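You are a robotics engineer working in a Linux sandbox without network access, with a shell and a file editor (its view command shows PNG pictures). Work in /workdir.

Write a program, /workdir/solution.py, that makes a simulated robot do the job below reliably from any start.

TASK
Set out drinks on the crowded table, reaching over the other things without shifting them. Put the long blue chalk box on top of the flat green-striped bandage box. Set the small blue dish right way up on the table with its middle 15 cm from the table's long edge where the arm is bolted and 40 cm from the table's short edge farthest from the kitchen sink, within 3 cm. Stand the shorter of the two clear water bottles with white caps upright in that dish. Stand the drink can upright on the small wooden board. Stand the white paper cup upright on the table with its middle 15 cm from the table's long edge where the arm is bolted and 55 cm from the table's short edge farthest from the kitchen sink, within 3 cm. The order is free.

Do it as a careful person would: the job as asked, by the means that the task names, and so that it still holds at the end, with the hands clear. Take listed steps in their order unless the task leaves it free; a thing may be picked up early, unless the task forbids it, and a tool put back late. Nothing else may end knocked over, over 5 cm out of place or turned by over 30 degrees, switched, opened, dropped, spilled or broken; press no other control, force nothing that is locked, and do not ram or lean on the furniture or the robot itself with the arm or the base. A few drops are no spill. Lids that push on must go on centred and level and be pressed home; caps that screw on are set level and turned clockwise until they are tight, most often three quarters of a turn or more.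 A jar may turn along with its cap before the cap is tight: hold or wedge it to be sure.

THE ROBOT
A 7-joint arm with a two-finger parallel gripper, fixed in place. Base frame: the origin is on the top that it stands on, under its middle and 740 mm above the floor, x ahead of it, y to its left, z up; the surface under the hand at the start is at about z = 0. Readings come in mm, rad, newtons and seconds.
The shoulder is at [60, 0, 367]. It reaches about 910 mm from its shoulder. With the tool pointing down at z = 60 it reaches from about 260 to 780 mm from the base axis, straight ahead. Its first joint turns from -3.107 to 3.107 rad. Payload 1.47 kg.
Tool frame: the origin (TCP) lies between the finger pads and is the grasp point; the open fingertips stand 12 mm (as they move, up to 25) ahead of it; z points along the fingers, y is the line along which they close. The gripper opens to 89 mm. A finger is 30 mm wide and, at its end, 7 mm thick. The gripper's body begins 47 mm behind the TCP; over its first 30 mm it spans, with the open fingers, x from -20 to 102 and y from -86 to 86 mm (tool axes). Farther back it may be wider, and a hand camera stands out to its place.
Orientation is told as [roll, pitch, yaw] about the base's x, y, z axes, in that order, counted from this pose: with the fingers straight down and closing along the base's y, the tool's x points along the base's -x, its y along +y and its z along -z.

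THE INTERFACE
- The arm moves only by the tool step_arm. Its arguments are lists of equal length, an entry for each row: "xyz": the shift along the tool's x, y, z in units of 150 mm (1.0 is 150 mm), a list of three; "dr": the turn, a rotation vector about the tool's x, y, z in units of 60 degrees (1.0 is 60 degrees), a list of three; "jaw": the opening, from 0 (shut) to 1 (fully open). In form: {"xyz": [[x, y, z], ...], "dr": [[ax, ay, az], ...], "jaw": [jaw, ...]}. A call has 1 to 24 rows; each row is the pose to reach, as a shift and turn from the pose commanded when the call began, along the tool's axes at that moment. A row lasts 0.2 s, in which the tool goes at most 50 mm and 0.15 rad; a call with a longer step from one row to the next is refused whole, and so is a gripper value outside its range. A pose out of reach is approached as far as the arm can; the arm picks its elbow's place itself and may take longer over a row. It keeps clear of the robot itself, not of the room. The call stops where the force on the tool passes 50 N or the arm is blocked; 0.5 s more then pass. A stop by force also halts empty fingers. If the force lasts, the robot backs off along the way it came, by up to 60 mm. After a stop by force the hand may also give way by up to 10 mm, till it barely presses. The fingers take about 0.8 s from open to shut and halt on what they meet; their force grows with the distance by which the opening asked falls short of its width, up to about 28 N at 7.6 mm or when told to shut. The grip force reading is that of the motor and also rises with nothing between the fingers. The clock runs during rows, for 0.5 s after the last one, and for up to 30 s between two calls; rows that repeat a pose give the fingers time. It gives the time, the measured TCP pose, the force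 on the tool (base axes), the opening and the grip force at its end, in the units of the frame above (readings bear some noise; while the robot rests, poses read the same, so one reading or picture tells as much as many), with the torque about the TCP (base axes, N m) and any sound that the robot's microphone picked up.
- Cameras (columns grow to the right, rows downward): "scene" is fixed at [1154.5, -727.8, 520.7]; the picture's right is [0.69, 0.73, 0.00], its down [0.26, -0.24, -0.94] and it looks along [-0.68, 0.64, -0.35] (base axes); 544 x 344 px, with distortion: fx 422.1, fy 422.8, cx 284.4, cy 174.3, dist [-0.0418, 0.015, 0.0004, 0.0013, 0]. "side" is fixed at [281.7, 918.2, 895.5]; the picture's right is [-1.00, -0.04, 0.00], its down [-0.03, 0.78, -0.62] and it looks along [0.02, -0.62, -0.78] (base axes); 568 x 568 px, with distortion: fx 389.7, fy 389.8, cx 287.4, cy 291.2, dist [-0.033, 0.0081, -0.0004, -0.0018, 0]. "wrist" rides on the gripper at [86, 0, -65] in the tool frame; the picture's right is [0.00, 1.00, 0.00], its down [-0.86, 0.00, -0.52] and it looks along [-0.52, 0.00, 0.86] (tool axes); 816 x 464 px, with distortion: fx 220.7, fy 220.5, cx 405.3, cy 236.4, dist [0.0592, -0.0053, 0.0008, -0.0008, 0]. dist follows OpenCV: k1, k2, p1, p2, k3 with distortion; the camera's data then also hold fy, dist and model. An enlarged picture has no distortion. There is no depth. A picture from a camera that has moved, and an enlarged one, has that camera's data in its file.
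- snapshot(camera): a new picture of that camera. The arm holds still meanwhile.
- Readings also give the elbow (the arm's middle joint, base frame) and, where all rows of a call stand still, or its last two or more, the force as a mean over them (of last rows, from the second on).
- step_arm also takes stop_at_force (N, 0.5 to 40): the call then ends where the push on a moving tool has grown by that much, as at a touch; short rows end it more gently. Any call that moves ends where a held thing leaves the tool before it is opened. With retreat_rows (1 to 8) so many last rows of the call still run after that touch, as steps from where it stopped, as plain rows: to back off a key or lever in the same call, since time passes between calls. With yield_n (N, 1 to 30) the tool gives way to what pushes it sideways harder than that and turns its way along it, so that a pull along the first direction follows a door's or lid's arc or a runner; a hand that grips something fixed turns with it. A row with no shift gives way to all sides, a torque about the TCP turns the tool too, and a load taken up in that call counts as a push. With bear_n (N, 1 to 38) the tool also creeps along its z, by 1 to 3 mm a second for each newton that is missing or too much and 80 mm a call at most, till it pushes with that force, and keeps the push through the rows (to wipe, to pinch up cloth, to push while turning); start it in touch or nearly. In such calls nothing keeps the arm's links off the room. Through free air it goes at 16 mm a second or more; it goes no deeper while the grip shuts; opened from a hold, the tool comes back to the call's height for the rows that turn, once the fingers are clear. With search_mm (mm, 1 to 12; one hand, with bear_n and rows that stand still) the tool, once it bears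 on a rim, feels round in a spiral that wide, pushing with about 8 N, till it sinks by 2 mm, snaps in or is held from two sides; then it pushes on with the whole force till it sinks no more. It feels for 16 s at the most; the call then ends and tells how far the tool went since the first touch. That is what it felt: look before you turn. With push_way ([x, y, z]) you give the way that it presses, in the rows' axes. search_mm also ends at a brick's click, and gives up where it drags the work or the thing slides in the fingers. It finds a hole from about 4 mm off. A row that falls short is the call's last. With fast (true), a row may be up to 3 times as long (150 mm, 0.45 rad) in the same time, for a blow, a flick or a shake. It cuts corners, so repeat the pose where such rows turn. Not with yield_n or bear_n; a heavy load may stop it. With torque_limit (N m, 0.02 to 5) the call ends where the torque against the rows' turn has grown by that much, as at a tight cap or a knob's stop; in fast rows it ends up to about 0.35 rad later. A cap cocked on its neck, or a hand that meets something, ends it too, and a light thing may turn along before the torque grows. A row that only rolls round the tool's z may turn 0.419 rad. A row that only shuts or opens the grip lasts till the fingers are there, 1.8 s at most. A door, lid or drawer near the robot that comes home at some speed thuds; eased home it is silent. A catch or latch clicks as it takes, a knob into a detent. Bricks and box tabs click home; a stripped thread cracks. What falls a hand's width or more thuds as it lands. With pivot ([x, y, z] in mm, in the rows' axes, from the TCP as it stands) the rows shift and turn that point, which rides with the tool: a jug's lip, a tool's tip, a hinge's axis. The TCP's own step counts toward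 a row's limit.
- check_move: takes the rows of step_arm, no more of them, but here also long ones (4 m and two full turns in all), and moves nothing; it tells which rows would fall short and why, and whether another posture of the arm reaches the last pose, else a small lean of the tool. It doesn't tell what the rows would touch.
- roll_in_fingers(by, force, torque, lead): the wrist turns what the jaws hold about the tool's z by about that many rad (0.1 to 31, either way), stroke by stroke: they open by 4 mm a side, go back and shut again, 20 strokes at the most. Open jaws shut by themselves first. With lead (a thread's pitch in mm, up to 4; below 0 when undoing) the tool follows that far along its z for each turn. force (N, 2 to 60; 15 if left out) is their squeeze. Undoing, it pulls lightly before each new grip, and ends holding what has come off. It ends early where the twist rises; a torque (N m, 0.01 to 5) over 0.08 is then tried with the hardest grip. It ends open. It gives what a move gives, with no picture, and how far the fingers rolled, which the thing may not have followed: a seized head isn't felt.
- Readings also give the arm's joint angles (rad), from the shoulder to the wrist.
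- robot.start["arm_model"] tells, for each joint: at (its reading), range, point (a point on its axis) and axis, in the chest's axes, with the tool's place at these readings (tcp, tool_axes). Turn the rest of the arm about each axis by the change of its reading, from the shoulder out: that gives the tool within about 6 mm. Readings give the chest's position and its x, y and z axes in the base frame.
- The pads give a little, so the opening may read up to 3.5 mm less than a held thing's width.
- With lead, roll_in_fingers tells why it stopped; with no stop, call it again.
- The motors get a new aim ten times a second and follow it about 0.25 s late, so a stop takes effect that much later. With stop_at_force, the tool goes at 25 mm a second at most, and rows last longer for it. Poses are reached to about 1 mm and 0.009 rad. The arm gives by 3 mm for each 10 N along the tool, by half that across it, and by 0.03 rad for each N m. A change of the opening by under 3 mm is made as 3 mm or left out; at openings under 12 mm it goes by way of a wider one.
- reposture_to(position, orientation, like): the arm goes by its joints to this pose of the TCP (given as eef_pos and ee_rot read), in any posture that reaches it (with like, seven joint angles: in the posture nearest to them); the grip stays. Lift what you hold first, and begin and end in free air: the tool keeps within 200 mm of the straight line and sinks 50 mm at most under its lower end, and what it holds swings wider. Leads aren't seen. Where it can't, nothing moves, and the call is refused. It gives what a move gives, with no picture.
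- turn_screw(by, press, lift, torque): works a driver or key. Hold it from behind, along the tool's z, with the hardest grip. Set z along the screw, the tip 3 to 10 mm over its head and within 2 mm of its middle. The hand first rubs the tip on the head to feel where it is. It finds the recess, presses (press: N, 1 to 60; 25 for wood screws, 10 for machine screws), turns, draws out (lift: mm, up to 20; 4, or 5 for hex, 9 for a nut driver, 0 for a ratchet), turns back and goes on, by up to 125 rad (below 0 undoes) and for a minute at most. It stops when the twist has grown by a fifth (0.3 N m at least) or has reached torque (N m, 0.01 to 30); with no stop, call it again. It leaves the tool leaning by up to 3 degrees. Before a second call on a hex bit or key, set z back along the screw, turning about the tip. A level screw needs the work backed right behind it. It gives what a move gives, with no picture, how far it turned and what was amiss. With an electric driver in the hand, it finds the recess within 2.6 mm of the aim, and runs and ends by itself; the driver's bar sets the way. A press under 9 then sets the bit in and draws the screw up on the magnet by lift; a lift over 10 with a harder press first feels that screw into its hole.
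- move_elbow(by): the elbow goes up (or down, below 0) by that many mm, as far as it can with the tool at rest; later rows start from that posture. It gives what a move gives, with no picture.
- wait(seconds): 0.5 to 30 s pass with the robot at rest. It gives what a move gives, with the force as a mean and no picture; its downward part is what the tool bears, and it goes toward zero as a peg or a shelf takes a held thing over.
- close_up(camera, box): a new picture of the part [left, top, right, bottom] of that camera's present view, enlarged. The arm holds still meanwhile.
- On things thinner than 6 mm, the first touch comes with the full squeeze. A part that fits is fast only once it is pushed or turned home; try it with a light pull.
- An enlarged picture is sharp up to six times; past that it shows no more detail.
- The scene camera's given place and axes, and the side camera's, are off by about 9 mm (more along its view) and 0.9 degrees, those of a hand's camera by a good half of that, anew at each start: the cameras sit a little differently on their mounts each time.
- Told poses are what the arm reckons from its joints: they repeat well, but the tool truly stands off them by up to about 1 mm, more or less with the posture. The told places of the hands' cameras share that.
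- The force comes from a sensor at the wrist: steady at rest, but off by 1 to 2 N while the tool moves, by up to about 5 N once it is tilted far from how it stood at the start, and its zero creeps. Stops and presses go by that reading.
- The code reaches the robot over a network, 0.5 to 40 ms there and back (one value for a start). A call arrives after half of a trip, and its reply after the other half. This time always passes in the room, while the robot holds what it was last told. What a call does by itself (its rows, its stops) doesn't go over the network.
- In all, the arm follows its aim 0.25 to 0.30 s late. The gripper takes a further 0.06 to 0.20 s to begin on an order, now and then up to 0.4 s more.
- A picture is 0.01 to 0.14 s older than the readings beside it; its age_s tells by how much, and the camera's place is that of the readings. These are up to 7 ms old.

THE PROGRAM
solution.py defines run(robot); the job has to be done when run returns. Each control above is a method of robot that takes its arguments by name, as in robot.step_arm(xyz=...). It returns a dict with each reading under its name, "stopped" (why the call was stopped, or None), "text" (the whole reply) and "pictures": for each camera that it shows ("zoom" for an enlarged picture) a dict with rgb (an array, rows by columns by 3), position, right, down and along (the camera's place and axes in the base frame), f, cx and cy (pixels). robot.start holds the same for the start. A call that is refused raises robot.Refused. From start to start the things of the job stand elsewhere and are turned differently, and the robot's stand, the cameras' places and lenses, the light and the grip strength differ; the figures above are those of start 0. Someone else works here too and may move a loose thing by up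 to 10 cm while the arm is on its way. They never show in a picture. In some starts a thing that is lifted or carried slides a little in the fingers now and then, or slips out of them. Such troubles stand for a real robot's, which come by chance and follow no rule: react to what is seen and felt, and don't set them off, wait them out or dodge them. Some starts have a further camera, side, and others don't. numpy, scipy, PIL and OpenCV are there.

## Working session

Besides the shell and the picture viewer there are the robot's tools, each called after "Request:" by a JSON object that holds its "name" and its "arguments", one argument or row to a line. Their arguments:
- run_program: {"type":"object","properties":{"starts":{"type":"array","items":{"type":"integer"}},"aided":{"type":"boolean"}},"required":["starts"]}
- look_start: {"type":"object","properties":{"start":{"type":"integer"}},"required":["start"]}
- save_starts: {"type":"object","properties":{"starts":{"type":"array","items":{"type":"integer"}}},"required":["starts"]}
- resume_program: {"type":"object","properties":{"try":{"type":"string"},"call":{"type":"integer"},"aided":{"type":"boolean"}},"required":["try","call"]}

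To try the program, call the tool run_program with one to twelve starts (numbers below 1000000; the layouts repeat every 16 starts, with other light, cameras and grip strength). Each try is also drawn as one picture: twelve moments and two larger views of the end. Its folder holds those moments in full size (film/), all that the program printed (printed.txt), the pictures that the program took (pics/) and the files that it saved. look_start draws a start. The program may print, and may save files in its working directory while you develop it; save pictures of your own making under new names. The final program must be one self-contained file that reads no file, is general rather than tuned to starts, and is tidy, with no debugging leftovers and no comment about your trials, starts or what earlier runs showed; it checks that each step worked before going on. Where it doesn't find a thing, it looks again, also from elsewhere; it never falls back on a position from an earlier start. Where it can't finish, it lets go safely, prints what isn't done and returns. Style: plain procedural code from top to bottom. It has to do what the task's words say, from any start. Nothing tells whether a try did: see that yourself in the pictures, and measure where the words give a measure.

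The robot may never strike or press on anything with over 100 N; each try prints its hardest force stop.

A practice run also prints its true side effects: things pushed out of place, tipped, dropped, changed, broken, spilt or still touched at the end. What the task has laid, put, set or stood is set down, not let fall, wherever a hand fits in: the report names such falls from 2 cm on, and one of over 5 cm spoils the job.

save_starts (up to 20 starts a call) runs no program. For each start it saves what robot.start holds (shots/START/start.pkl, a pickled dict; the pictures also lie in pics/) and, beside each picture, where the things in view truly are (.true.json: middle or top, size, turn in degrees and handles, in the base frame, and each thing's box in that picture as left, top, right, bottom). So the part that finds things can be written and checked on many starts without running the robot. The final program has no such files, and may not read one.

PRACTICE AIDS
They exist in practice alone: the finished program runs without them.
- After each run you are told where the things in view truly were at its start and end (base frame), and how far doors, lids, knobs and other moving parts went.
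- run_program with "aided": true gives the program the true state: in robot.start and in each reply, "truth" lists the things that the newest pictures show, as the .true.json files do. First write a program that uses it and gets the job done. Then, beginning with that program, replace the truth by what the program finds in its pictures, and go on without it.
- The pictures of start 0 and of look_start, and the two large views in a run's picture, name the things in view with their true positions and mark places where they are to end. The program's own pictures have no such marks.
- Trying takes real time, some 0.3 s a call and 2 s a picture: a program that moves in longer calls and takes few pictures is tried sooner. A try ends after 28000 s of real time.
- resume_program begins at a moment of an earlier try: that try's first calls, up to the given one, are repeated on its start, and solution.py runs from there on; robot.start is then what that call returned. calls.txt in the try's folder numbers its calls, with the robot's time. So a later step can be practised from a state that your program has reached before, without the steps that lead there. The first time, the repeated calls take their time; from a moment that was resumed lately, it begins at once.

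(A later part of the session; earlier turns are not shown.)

View /workdir/tmp/a.png

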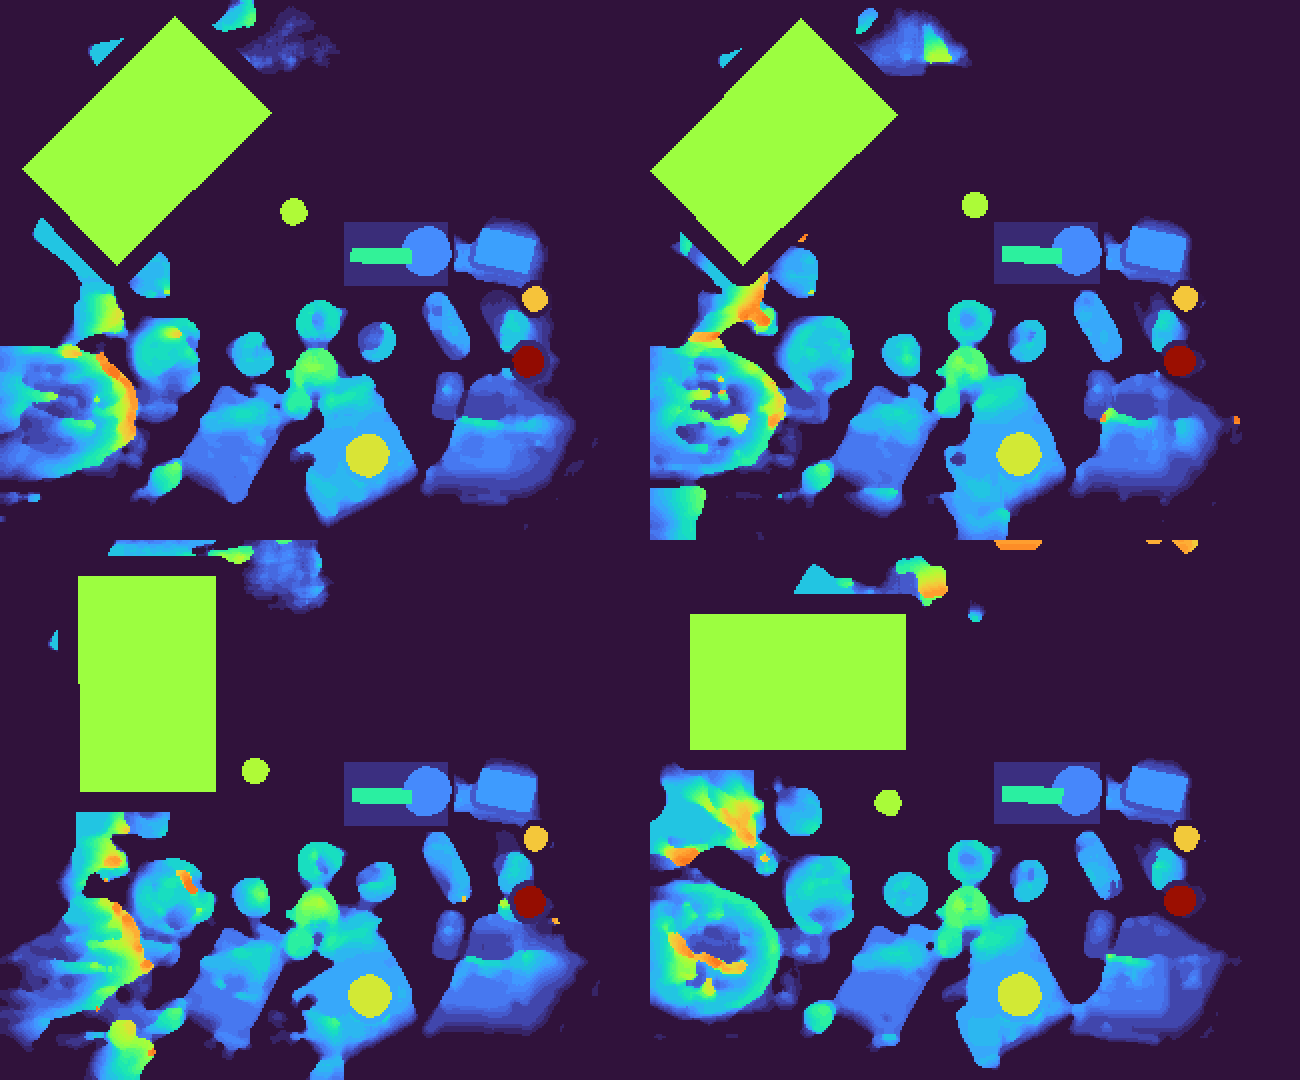

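```bash
cd /workdir && wc -l src/*.py && cat src/a_geometry.py src/b_shapes.py src/c_match.py
```

```text
  104 src/a_geometry.py
  107 src/b_shapes.py
  102 src/c_match.py
   83 src/d_search.py
  182 src/e_table.py
  186 src/f_plan.py
  210 src/g_move.py
  186 src/h_job.py
 1160 total
"""Set out drinks on a crowded table.

The hand camera surveys the table, painted shapes are fitted to its pictures to find the things,
and they are moved one by one until each is seen in its place.
Lengths are in mm and angles in degrees; a pose is a 4 x 4 matrix in the base frame.
"""
from functools import cache
from itertools import combinations, product
from types import SimpleNamespace

import cv2
import numpy as np
from numpy.linalg import inv, norm
from scipy import ndimage
from scipy.optimize import least_squares
from scipy.spatial.transform import Rotation

# ---------------------------------------------------------------- geometry

UP = np.array([0.0, 0.0, 1.0])
DOWN = np.diag([-1.0, 1.0, -1.0])           # the tool's axes at zero roll, pitch and yaw
SHOULDER = np.array([60.0, 0.0, 367.0])


def turn(axes, *angles):
    return Rotation.from_euler(axes, np.squeeze(angles), degrees=True).as_matrix()


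def pose(place, axes=np.eye(3)):
    result = np.eye(4)
    result[:3, :3], result[:3, 3] = axes, place
    return result


def shifted(at, by):
    return pose(at[:3, 3] + by, at[:3, :3])


def to_base(at, points):
    """Points given in the frame of a pose, in the base frame."""
    return np.asarray(points) @ at[:3, :3].T + at[:3, 3]


def to_frame(at, points):
    return (np.asarray(points) - at[:3, 3]) @ at[:3, :3]


def between(a, b, part):
    twist = Rotation.from_matrix(b[:3, :3] @ a[:3, :3].T).as_rotvec()
    return pose(a[:3, 3] + part * (b[:3, 3] - a[:3, 3]),
                Rotation.from_rotvec(part * twist).as_matrix() @ a[:3, :3])


def distance(a, b):
    return norm(a[:3, 3] - b[:3, 3])


def angle(a, b):
    return np.degrees(Rotation.from_matrix(a[:3, :3].T @ b[:3, :3]).magnitude())


def heading(yaw):
    return np.array([np.cos(np.radians(yaw)), np.sin(np.radians(yaw)), 0.0])


def yaw_of(vector):
    return np.degrees(np.arctan2(vector[..., 1], vector[..., 0]))


def tilt_of(at):
    return np.degrees(np.arccos(np.clip(at[2, 2], -1, 1)))


def polar(place):
    """Distance and bearing of a place from the arm's first axis."""
    out = place[..., :2] - SHOULDER[:2]
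    return norm(out, axis=-1), yaw_of(out)


def lattice(*ticks):
    return np.stack(np.meshgrid(*ticks, indexing="ij"), axis=-1).astype(float)


def reach_of_tips(opening):
    """How far the fingertips stand ahead of the TCP; they swing forward as they shut."""
    return np.sqrt(55 ** 2 - (opening / 2 - 9.5) ** 2) - 30.4


def finger_boxes(opening):
    """The fingers with their knuckles and links, as boxes (x, y and z ranges) in the tool frame."""
    half, tip = opening / 2, reach_of_tips(opening)
    parts = [(15, half, half + 7, tip, tip - 16), (15, half, half + 11, tip - 16, tip - 38),
             (17, half, half + 19, tip - 38, tip - 58), (19, max(half - 25, 0), half + 42, tip - 58, -100)]
    return [((-x, x), (side * y0, side * y1), (z0, z1)) for x, y0, y1, z0, z1 in parts for side in (-1, 1)]


@cache
def hand_points(opening):
    """Points that fill the fingers, the camera, the gripper's body and the wrist, in the tool frame."""
    boxes = finger_boxes(opening) + [((20, 104), (-26, 26), (-47, -90)), ((-46, 46), (-50, 50), (-100, -290))]
    return np.vstack([lattice(*(np.linspace(a, b, int(abs(b - a) / 22) + 2) for a, b in box)).reshape(-1, 3)
                      for box in boxes])


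# ---------------------------------------------------------------- the things and their looks

# The shades of each paint, as middle and spread of (log red/green, log blue/green, log green).
# They count from the colour of the table top, which takes out the light and the camera's cast.
PAINTS = {
    "table": [((0.0, 0.0, 0.0), (0.06, 0.1, 1.6))],
    "floor": [((0.16, 0.16, -1.5), (0.07, 0.1, 1.0))],
    "wood": [((0.22, -0.38, -0.3), (0.11, 0.28, 1.4))],
    "blue": [((-0.6, 0.95, -0.9), (0.45, 0.4, 1.4))],
    "navy": [((-0.25, 0.9, -1.6), (0.28, 0.4, 1.2)), ((-0.4, 1.3, -1.4), (0.35, 0.45, 1.2))],
    "teal": [((-0.6, 0.02, -0.6), (0.33, 0.24, 1.4))],
    "white": [((-0.09, 0.31, -0.2), (0.09, 0.14, 1.0))],
    "paper": [((-0.02, 0.23, -0.2), (0.07, 0.11, 1.1))],
    "steel": [((0.0, 0.3, -1.0), (0.09, 0.15, 2.2))],
    "green": [((-0.1, -0.15, -1.3), (0.25, 0.4, 1.2)), ((-0.7, -0.6, -1.2), (0.55, 0.7, 1.4))],
}


def sample(place, normal, paint, area=0.0, edge=(0, 0, 0), beyond=None):
    """A patch of surface, or a piece of its border that runs anticlockwise round it.

    With the normal of the surface beyond it, the border shows only where it is the outline.
    """
    beyond = -normal if beyond is None else beyond
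    return np.r_[place, normal, beyond, edge, area, list(PAINTS).index(paint)]


def shape(size, samples, hull, least_score, is_round):
    rows = np.array(samples, np.float32)
    return SimpleNamespace(size=np.array(size, float), hull=np.reshape(hull, (-1, 3)), least_score=least_score,
                           is_round=is_round, place=rows[:, :3], normal=rows[:, 3:6], beyond=rows[:, 6:9],
                           edge=rows[:, 9:12], area=rows[:, 12], paint=rows[:, 13].astype(int))


def box_shape(size, panels, least_score):
    """A box with painted panels (corner, along, across, paint) that face the way of along x across."""
    samples = []
    for *sides, paint in panels:
        corner, along, across = np.array(sides, float)
        area = norm(along) * norm(across)
        normal = np.cross(along, across) / area
        samples += [sample(corner + a * along + b * across, normal, paint, area / 15)
                    for a, b in product((0.1, 0.3, 0.5, 0.7, 0.9), (0.2, 0.5, 0.8))]
        for side in (along, across, -along, -across):
            count = int(norm(side) / 14) + 2
            samples += [sample(corner + side * (k + 0.5) / count, normal, paint, edge=side / count)
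                        for k in range(count)]
            corner = corner + side
    hull = lattice(*(np.linspace(-side / 2, side / 2, side // 16 + 2) for side in size))
    return shape(size, samples, hull, least_score, False)


def round_shape(size, profile, least_score):
    """A round thing; its profile lists (radius, height, paint up to the next point), from the bottom."""
    rows, step = [], 2 * np.pi / 24
    points = np.array([(radius, 0, height) for radius, height, _ in profile], float)
    runs = np.diff(points, axis=0)
    normals = np.cross([0, 1, 0], runs) / norm(runs, axis=1)[:, None]
    for k, (run, normal) in enumerate(zip(runs, normals)):
        paint, count = profile[k][2], int(norm(run) / 14) + 1
        if paint is None:
            continue
        left, right = turn("z", -7.5) @ normal, turn("z", 7.5) @ normal
        for place in points[k] + np.outer(np.arange(count) + 0.5, run / count):
            rows += [sample(place, normal, paint, place[0] * step * norm(run) / count),
                     sample(place, left, paint, edge=run / count, beyond=right),
                     sample(place, right, paint, edge=-run / count, beyond=left)]
        for place, other, way in ((points[k], k - 1, 1), (points[k + 1], k + 1, -1)):
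            if place[0] > 0:
                beyond = normals[other] if profile[other][2] == paint else None
                rows.append(sample(place, normal, paint, edge=(0, way * place[0] * step, 0), beyond=beyond))
    spins = [turn("z", 15 * k).T for k in range(24)]
    samples = [np.r_[(row[:12].reshape(4, 3) @ spin).ravel(), row[12:]] for spin in spins for row in rows]
    return shape(size, samples, np.vstack([points, points[:-1] + runs / 2]) @ spins[::2], least_score, True)


CHALK, DISH, CAN, CUP, BOTTLE = ORDER = "chalk box", "blue dish", "drink can", "paper cup", "short water bottle"
BANDAGES, BOARD, TALL_BOTTLE = "bandage box", "wooden board", "tall water bottle"
STANDS_ON = {CHALK: BANDAGES, CAN: BOARD, BOTTLE: DISH}
FROM_EDGES = {DISH: (400, 150), CUP: (550, 150)}    # from the far short edge and the arm's long edge

SHAPES = {
    CHALK: box_shape((112, 26, 36), [((-56, -1, 18), (112, 0, 0), (0, 14, 0), "blue"),
                                     ((-56, -13, 18), (112, 0, 0), (0, 12, 0), "white"),
                                     ((-56, 1, -18), (112, 0, 0), (0, -14, 0), "blue"),
                                     ((-56, 13, -18), (112, 0, 0), (0, -12, 0), "white"),
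                                     ((-56, -13, -18), (112, 0, 0), (0, 0, 36), "blue"),
                                     ((56, 13, -18), (-112, 0, 0), (0, 0, 36), "blue"),
                                     ((56, -13, -18), (0, 26, 0), (0, 0, 36), "white"),
                                     ((-56, 13, -18), (0, -26, 0), (0, 0, 36), "white")], 0.38),
    CAN: round_shape((53, 53, 106), [(0, -53, "steel"), (20, -53, "steel"), (25.5, -43, "steel"),
                                     (25.5, -39, "green"), (25.5, 36, "green"), (21.3, 48, "steel"),
                                     (21, 53, "steel"), (0, 53, None)], 0.35),
    CUP: round_shape((81, 81, 70), [(0, -35, "paper"), (27.5, -35, "paper"), (40, 31, "paper"),
                                    (42.5, 35, "paper"), (41, 37, "paper"), (0, 37, None)], 0.36),
    BOTTLE: round_shape((50, 50, 126), [(0, -63, None), (24, -63, None), (24, -19, "navy"), (24, 24, None),
                                        (15, 56, "white"), (15, 68, "white"), (0, 68, None)], 0.38),
    TALL_BOTTLE: round_shape((60, 60, 188), [(0, -94, None), (30, -94, None), (30, -9, "navy"), (30, 29, None),
                                             (15, 86, "white"), (15, 98, "white"), (0, 98, None)], 0.38),
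    DISH: round_shape((98, 98, 26), [(0, -13, "blue"), (34, -13, "blue"), (45, 2, "blue"), (48.7, 12, "blue"),
                                     (0, 12, None)], 0.48),
    BANDAGES: box_shape((108, 66, 21), [((-43, -33, 10.5), (51, 0, 0), (0, 66, 0), "teal"),
                                        ((8, -33, 10.5), (46, 0, 0), (0, 66, 0), "blue")], 0.42),
    BOARD: box_shape((205, 122, 11), [((-102.5, -61, 3), (205, 0, 0), (0, 122, 0), "wood")], 0.3),
}


# ---------------------------------------------------------------- finding things in pictures

def log_colours(rgb):
    red, green, blue = cv2.split(np.log(cv2.GaussianBlur(rgb.astype(np.float32), (0, 0), 1.0) + 4))
    return cv2.merge([red - green, blue - green, green])


def likeness(colours, paint):
    off = np.min([np.square(colours - middle) @ spread ** -2 for middle, spread in np.float32(PAINTS[paint])], axis=0)
    return 1 / (1 + off * off)


def project(view, points):
    local = to_frame(view.eye.astype(np.float32), points)
    return (local[..., :2] * (view.focal / np.maximum(local[..., 2:], 1)) + view.middle).astype(np.float32)


def onto_level(view, pixels, height):
    """The points at a given height that these pixels show."""
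    rays = np.c_[(pixels - view.middle) / view.focal, np.ones(len(pixels))] @ view.eye[:3, :3].T
    return view.eye[:3, 3] + rays * (height - view.eye[2, 3]) / np.minimum(rays[:, 2:], -0.01)


def pick(image, pixels):
    return cv2.remap(image, pixels, None, cv2.INTER_LINEAR)


def hiding(view, bodies):
    """The view with the parts marked as not clear that these bodies (sets of points) cover."""
    clear = view.clear.copy()
    for points in bodies:
        ahead = points[to_frame(view.eye, points)[:, 2] > 5]
        if len(ahead):
            outline = cv2.convexHull(project(view, ahead).astype(np.int32))
            cv2.polylines(cv2.fillConvexPoly(clear, outline, 0), [outline], True, 0, 7)
    return SimpleNamespace(**{**vars(view), "clear": clear})


def developed(view, mount, table_colour):
    """The view with the camera's mount put right, its colours, a map of each paint, and the fingers left out."""
    view = SimpleNamespace(**vars(view))
    view.eye = view.told_eye @ mount
    view.colours = log_colours(view.rgb) - np.float32(table_colour)
    view.paints = np.array([255 * likeness(view.colours, paint) for paint in PAINTS], np.uint8)
    return hiding(view, [to_base(view.tool, lattice(*box).reshape(-1, 3)) for box in finger_boxes(view.opening)])


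def match(name, poses, views, blur):
    """How well the thing fits the views (0 to 1) at each of several poses near the first one."""
    thing = SHAPES[name]
    poses = np.asarray(poses, np.float32)
    sums, weights = np.zeros((2, len(poses))), np.array([[300.0], [30.0]])
    for view in views:
        sight = np.float32(to_frame(poses[0], view.eye[:3, 3])) - thing.place
        facing = np.einsum("ij,ij->i", sight, thing.normal)
        seen = np.flatnonzero((facing > 0) & (np.einsum("ij,ij->i", sight, thing.beyond) < 0))
        if len(seen):
            seen = seen[pick(view.clear, project(view, to_base(poses[0], thing.place[None, seen])))[0] > 0]
        skin, rim = seen[thing.area[seen] > 0], seen[thing.area[seen] == 0]
        if not len(skin) or not len(rim):
            continue
        far = norm(sight, axis=1)
        inward = np.cross(sight[rim] / far[rim, None], thing.edge[rim])
        area, length = thing.area[skin] * facing[skin] / far[skin], norm(inward, axis=1) + 1e-6
        inward *= (np.maximum(blur, 1.5 * far[rim] / view.focal) / length)[:, None]
        points = np.vstack([thing.place[skin], thing.place[rim] + inward, thing.place[rim] - inward])
        pixels = project(view, points @ poses[:, :3, :3].transpose(0, 2, 1) + poses[:, None, :3, 3])
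        inner, outer = np.split(pick(view.colours, pixels[:, len(skin):]), 2, axis=1)
        change = np.square(inner - outer) @ np.float32([12, 8, 5])
        height, width = view.clear.shape
        pixels[..., 1] = np.clip(pixels[..., 1], 0, height - 1) + height * thing.paint[np.r_[skin, rim, rim]]
        painted = pick(view.paints.reshape(-1, width), pixels) / np.float32(255)
        on_skin, inside, outside = np.split(painted, [len(skin), len(skin) + len(rim)], axis=1)
        sums += [on_skin @ area, (change / (1 + change) * (1 + inside * (2 - outside)) / 3) @ length]
        weights += [[area.sum()], [length.sum()]]
    colour, outline = sums / weights
    return colour ** 0.35 * outline ** 0.65


def fit(name, start, views, freedom, blurs, count=80):
    """Improve a pose by a narrowing random search; the rows of freedom are the shifts and turns to try."""
    random = np.random.default_rng(0)
    spread, at = np.eye(len(freedom)), start
    for blur in blurs:
        tries = random.standard_normal((count // 2, len(freedom))) @ np.linalg.cholesky(spread).T
        tries = np.vstack([np.zeros(len(freedom)), tries, -tries])
        best = tries[np.argsort(-match(name, nudged(at, tries @ freedom), views, blur))[:10]]
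        share = np.log(11 / np.arange(1, 11))
        share /= share.sum()
        at = nudged(at, [share @ best @ freedom])[0]
        spread = 0.25 * spread + 0.7 * best.T @ (share[:, None] * best)
    return match(name, [at], views, blurs[-1])[0], at


def nudged(at, steps):
    steps = np.asarray(steps)
    poses = np.tile(at, (len(steps), 1, 1))
    poses[:, :3, 3] += steps[:, :3]
    poses[:, :3, :3] = Rotation.from_rotvec(steps[:, 3:], degrees=True).as_matrix() @ at[:3, :3]
    return poses
```

```bash
cd /workdir && cat src/d_search.py src/e_table.py
```

```text
SLIDE = np.eye(6)[:3]                       # freedoms of a fit: shifts alone,
SLIDE_AND_SPIN = np.eye(6)[[0, 1, 2, 5]]    # with a turn about the upright,
ANY_WAY = np.eye(6)                         # or with tilts too


def best_views(views, place, count):
    """The views that show a place largest."""
    def scale(view):
        depth = (place - view.eye[:3, 3]) @ view.eye[:3, 2]
        clear = pick(view.clear, project(view, place + 25 * np.vstack([np.eye(3), -np.eye(3)])[None])).mean()
        return clear * view.focal / norm(place - view.eye[:3, 3]) if depth > 20 else 0
    return sorted(views, key=scale, reverse=True)[:count]


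def refine(name, start, views, reach=4.0):
    """Fit closely; a tilt is taken only where it fits clearly better."""
    level = SLIDE if SHAPES[name].is_round and tilt_of(start) < 1 else SLIDE_AND_SPIN
    score, at = fit(name, start, views, reach * level, [reach, reach, 3, 2, 2, 1.5, 1, 1, 1, 1])
    tilted_score, tilted = fit(name, at, views, ANY_WAY * [2, 2, 3, 7, 7, 2], [3, 3, 2, 2, 2, 1.5, 1.5] + [1] * 7)
    return (tilted_score, tilted) if tilted_score > 1.07 * score else (score, at)


def attitudes(name, fallen):
    """The ways in which a thing may rest."""
    yaws = range(0, 360, 15)
    if name == CHALK:
        rests = product(yaws, (-30, -15, 0, 15, 30), (0, 90)) if fallen else product(yaws, (-15, 0, 15), [0])
        return [turn("ZYX", *angles) for angles in rests]
    if not SHAPES[name].is_round:
        return [turn("z", yaw) for yaw in yaws]
    lying = [turn("ZY", yaw, {CUP: 79, DISH: 25}.get(name, 90)) for yaw in yaws]
    return [np.eye(3)] + (lying + [turn("x", 180)] if fallen else [])


def candidates(name, views, middle, reach, fallen, allowed):
    """Poses at which the thing's surface shows its paints in all views, and the space round it does not."""
    thing, cell = SHAPES[name], 6.0
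    ticks = np.arange(-reach - 160, reach + 160, cell)
    grid = lattice(middle[0] + ticks, middle[1] + ticks, np.arange(-24, 90 + norm(thing.size), cell))
    strides = np.array([grid.shape[1] * grid.shape[2], grid.shape[2], 1])
    grid = grid.reshape(len(ticks), -1, 3).astype(np.float32)
    paints, which = np.unique(thing.paint, return_inverse=True)
    total, count = 0.0, 0.5
    for view in views:
        pixels = project(view, grid)
        clear = pick(view.clear, pixels).astype(np.float32)
        total = total + np.array([pick(view.paints[paint], pixels) for paint in paints]) * clear
        count = count + clear
    volume, grid = (total / (255 * count)).reshape(len(paints), -1), grid.reshape(-1, 3)
    cells = np.flatnonzero(volume[np.bincount(which, thing.area).argmax()] > 0.15)
    cells = cells[(norm(grid[cells, :2] - middle[:2], axis=1) < reach) & allowed(grid[cells])]
    random, turns, found = np.random.default_rng(0), np.array(attitudes(name, fallen)), []
    for number, axes in enumerate(turns):
        foot = grid[cells, 2] - np.abs(axes[2]) @ thing.size / 2
        spots = cells[(foot > -14) & (foot < (20 if name == BOARD else 70))]
        chance = thing.area * np.maximum(thing.normal @ axes[2] + 0.25, 0)
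        some = random.choice(len(chance), 60, p=chance / chance.sum())
        offsets = thing.place[some] @ axes.T
        outward = offsets * [1, 1, 0] + [0.1, 0, 0]
        ring = outward / np.abs(outward @ axes / (thing.size / 2 + 12)).max(axis=1)[:, None] + offsets * UP
        inside, outside = (volume[which[some], spots[:, None] + np.rint(points / cell).astype(int) @ strides]
                           for points in (0.92 * offsets, ring))
        shown = [(inside - 0.6 * outside)[:, which[some] == k].mean(axis=1) for k in set(which[some])]
        merit = np.mean(shown, axis=0) + 0.5 * np.min(shown, axis=0)
        found.append(np.c_[merit, grid[spots], np.full(len(spots), number)][np.argsort(-merit)[:3000]])
    found, poses = np.vstack(found), []
    while len(found) and len(poses) < (40 if fallen else 24):
        best = found[found[:, 0].argmax()]
        poses.append(pose(best[1:4], turns[int(best[4])]))
        unlike = norm(turns - turns[int(best[4])], axis=(1, 2)) > 0.9
        found = found[(norm(found[:, 1:4] - best[1:4], axis=1) > 22) | unlike[found[:, 4].astype(int)]]
    return poses


def search(name, views, middle, reach, fallen, allowed):
    """Scores and poses of the best fits within reach of a place, the best first."""
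    rough = [fit(name, at, best_views(views, at[:3, 3], 5), 6 * SLIDE_AND_SPIN, [7, 5, 4, 3, 2.5], 50)
             for at in candidates(name, views, middle, reach, fallen, allowed)]
    rough.sort(key=lambda entry: -entry[0])
    fine = [refine(name, at, best_views(views, at[:3, 3], 6), 3) for _, at in rough[:5]]
    return sorted(fine, key=lambda entry: -entry[0])


# ---------------------------------------------------------------- the camera's mount, the table and its clutter

def landmarks(view):
    """Rays (in the camera's axes) and descriptors of marks, found in the view as it would look from above."""
    ticks = np.arange(-450, 450, 1.3)
    middle = onto_level(view, view.middle[None], 40)[0]
    pixels = project(view, middle + lattice(ticks, ticks, [0])[:, :, 0])
    grey = np.uint8(16 * np.sqrt(pick(cv2.cvtColor(view.rgb, cv2.COLOR_RGB2GRAY), pixels).astype(float)))
    clear = pick(cv2.erode(view.clear, np.ones((21, 21))), pixels)
    finder = cv2.SIFT_create(1500, contrastThreshold=0.02, enable_precise_upscale=True)
    marks, descriptors = finder.detectAndCompute(grey, clear)
    places = np.reshape([(1.3 * mark.pt[1] - 450, 1.3 * mark.pt[0] - 450, 0) for mark in marks], (-1, 3))
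    return to_frame(view.eye, middle + places), descriptors


def find_mount(views):
    """The error of the hand camera's told pose, from making the rays to common marks meet."""
    marks, pairs = [landmarks(view) for view in views], []
    for a, b in combinations(range(len(views)), 2):
        if min(len(marks[a][0]), len(marks[b][0])) > 4:
            pairs += [(a, b, *marks[a][0][best.queryIdx], *marks[b][0][best.trainIdx])
                      for best, second in cv2.BFMatcher().knnMatch(marks[a][1], marks[b][1], k=2)
                      if best.distance < 0.7 * second.distance]
    pairs, told = np.reshape(pairs, (-1, 8)), np.array([view.told_eye for view in views])

    def mount(error):
        return nudged(np.eye(4), [error * [1, 1, 1, 0.2, 0.2, 0.2]])[0]

    def gaps(error, rows):
        first, second = (told @ mount(error))[rows[:, :2].astype(int).T]
        across = np.cross(np.einsum("nij,nj->ni", first[:, :3, :3], rows[:, 2:5]),
                          np.einsum("nij,nj->ni", second[:, :3, :3], rows[:, 5:]))
        return np.einsum("ni,ni->n", (first - second)[:, :3, 3], across) / norm(across, axis=1)

    error = np.zeros(6)
    for limit, scale in ((25, 3), (4, 1), (2, 0.5)):
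        rows = pairs[np.abs(gaps(error, pairs)) < limit]
        error = least_squares(lambda x: np.r_[gaps(x, rows), x / 10], error, loss="cauchy", f_scale=scale).x
    return mount(error)


def find_table_colour(views):
    """The commonest bright, yellowish colour."""
    colours = np.vstack([log_colours(view.rgb)[::3, ::3].reshape(-1, 3) for view in views])
    colours = colours[(colours[:, 2] > np.median(colours[:, 2])) & (colours[:, 1] < -0.15)]
    counts, reds, blues = np.histogram2d(colours[:, 0], colours[:, 1], 70, [(-0.35, 0.35), (-0.85, -0.15)])
    red, blue = np.unravel_index(ndimage.gaussian_filter(counts, 2).argmax(), counts.shape)
    return np.median(colours[norm(colours[:, :2] - [reds[red], blues[blue]], axis=1) < 0.06], axis=0)


def find_table(views):
    """The table's frame, or None. Its origin is the corner of the arm's long edge and the far short edge.

    Seen from the arm's edge, the sink is beyond the table's right end, so the far end is the left one.
    The x axis points out over that end, and the y axis out over the arm's edge.
    """
    points = []
    for view in views:
        top, floor = (cv2.morphologyEx(np.uint8(paint > 110) * view.clear, cv2.MORPH_OPEN, np.ones((5, 5)))
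                      for paint in view.paints[:2])
        border = cv2.dilate(top, np.ones((7, 7))) & cv2.dilate(floor, np.ones((7, 7)))
        points.append(onto_level(view, np.argwhere(border)[:, ::-1], 0))
    points = np.vstack(points)

    def edge(yaw, nearest, farthest):
        offsets = points @ heading(yaw)
        counts = ndimage.gaussian_filter1d(1.0 * np.histogram(offsets, np.arange(nearest, farthest))[0], 3)
        offset = nearest + counts.argmax() + 0.5
        return counts.max(), offset, points[np.abs(offsets - offset) < 6]

    def strength(yaw):
        return edge(yaw, 300, 1200)[0] * edge(yaw + 90, 20, 280)[0]

    yaw = max(range(360), key=strength)
    yaw = max(yaw + np.arange(-1, 1, 0.1), key=strength)
    (_, end, on_end), (_, side, on_side) = edge(yaw, 300, 1200), edge(yaw + 90, 20, 280)
    table = pose(end * heading(yaw) + side * heading(yaw + 90), turn("z", yaw))
    seen = [np.histogram(to_frame(table, on)[:, axis], 20, (-200, 0))[0] for on, axis in ((on_side, 0), (on_end, 1))]
    return table if np.count_nonzero(seen, axis=1).min() > 12 else None


def smoothed(cost):
    """Semi-global matching: each cell's cost of each height, with that of steps from its neighbours."""
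    total = np.zeros_like(cost)
    for quarter in range(4):
        rows, out = np.rot90(cost, quarter), np.rot90(total, quarter)
        run = np.zeros_like(rows[0])
        for k, row in enumerate(rows):
            run = row + np.minimum(np.minimum(run, ndimage.minimum_filter1d(run, 3) + 0.06), 0.5)
            run -= run.min(axis=1, keepdims=True)
            out[k] += run
    return total


CELL = 4.0
MAP = lattice(np.arange(-1100, 200, CELL), np.arange(-920, 160, CELL), [0])[:, :, 0]    # in the table's frame


def find_heights(views, table):
    """For each cell of the map, the height at which the views agree and show no table or floor behind it."""
    levels, images, cost = np.arange(0, 160, 5), [], []
    backdrops = [view.paints[:2].max(axis=0) for view in views]
    for view in views:
        image = cv2.GaussianBlur(view.colours, (0, 0), 1.0)
        detail = image[..., 2] - cv2.GaussianBlur(image[..., 2], (0, 0), 5)
        images.append(np.dstack([image, detail]) * np.float32([14, 10, 2, 9]))
    for level in levels:
        points = np.float32(to_base(table, MAP + level * UP))
        looks, weights, empty = [], [], 0
        for view, image, backdrop in zip(views, images, backdrops):
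            pixels, sight = project(view, points), np.float32(view.eye[:3, 3]) - points
            looks.append(pick(image, pixels))
            weights.append(pick(view.clear, pixels) * (sight[..., 2] / norm(sight, axis=2)) ** 3)
            empty = empty + weights[-1] * pick(backdrop, pixels) / 255
        total, count = 0.006, 0.01
        for a, b in combinations(range(len(views)), 2):
            gap, weight = np.square(looks[a] - looks[b]) @ np.ones(4, np.float32), weights[a] * weights[b]
            total, count = total + weight * gap / (1 + gap), count + weight
        empty, raised = empty / (sum(weights) + 0.01), min(level / 15, 1)
        if level == 0:
            covered = np.clip(1 - 3 * empty, 0, 1) * (sum(weights) > 0.3)
        cost.append(total / count + raised * (0.5 + level / 150) * empty + 0.15 * (1 - raised) * covered
                    + 0.0012 * np.abs(level - 55 * covered))
    return ndimage.median_filter(levels[smoothed(np.dstack(cost)).argmin(axis=2)], 5).astype(np.float32)


def map_cells(table, points):
    cells = np.rint((to_frame(table, points) - MAP[0, 0])[..., :2] / CELL).astype(np.int32)
    return np.clip(cells, 0, np.int32(MAP.shape[:2]) - 1)


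def widened(heights, by):
    return cv2.dilate(heights, cv2.getStructuringElement(cv2.MORPH_ELLIPSE, (2 * round(by / CELL) + 1,) * 2))


def footprint(table, points, margin=0):
    """The cells of the map under a body."""
    outline = cv2.convexHull(map_cells(table, points)[:, ::-1].copy())
    return widened(cv2.fillConvexPoly(np.zeros(MAP.shape[:2], np.uint8), outline, 1), margin) > 0


def body(name, at):
    return to_base(at, SHAPES[name].hull)


def foot(name, at):
    return body(name, at)[:, 2].min()


def top(name, at):
    return body(name, at)[:, 2].max()


def clutter_heights(job, views):
    """The heights of all but the known things, which are drawn in where they are at the time."""
    heights = find_heights(views, job.table)
    for name, at in job.things.items():
        under = footprint(job.table, body(name, at), 12)
        heights[under] = np.minimum(heights[under], max(foot(name, at), 0))
    base_plate = lattice((-135, 135), (-215, 215), [0]).reshape(-1, 3)
    heights[footprint(job.table, base_plate, 40)] = 0
    heights[footprint(job.table, base_plate)] = 100
    return heights


def skyline(job, without):
    """The heights of all that is on the table, except for the named things."""
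    heights = job.clutter.copy()
    for name, at in job.things.items():
        if name not in without:
            under = footprint(job.table, body(name, at))
            heights[under] = np.maximum(heights[under], top(name, at))
    return heights


def depth_in(job, heights, poses, points):
    """How deep a body's points reach into the heights, at each of its poses; below 0 it is clear."""
    placed = points @ poses[:, :3, :3].transpose(0, 2, 1) + poses[:, None, :3, 3]
    cells = map_cells(job.table, placed)
    return (heights[..., cells[..., 0], cells[..., 1]] - placed[..., 2]).max(axis=-1)
```

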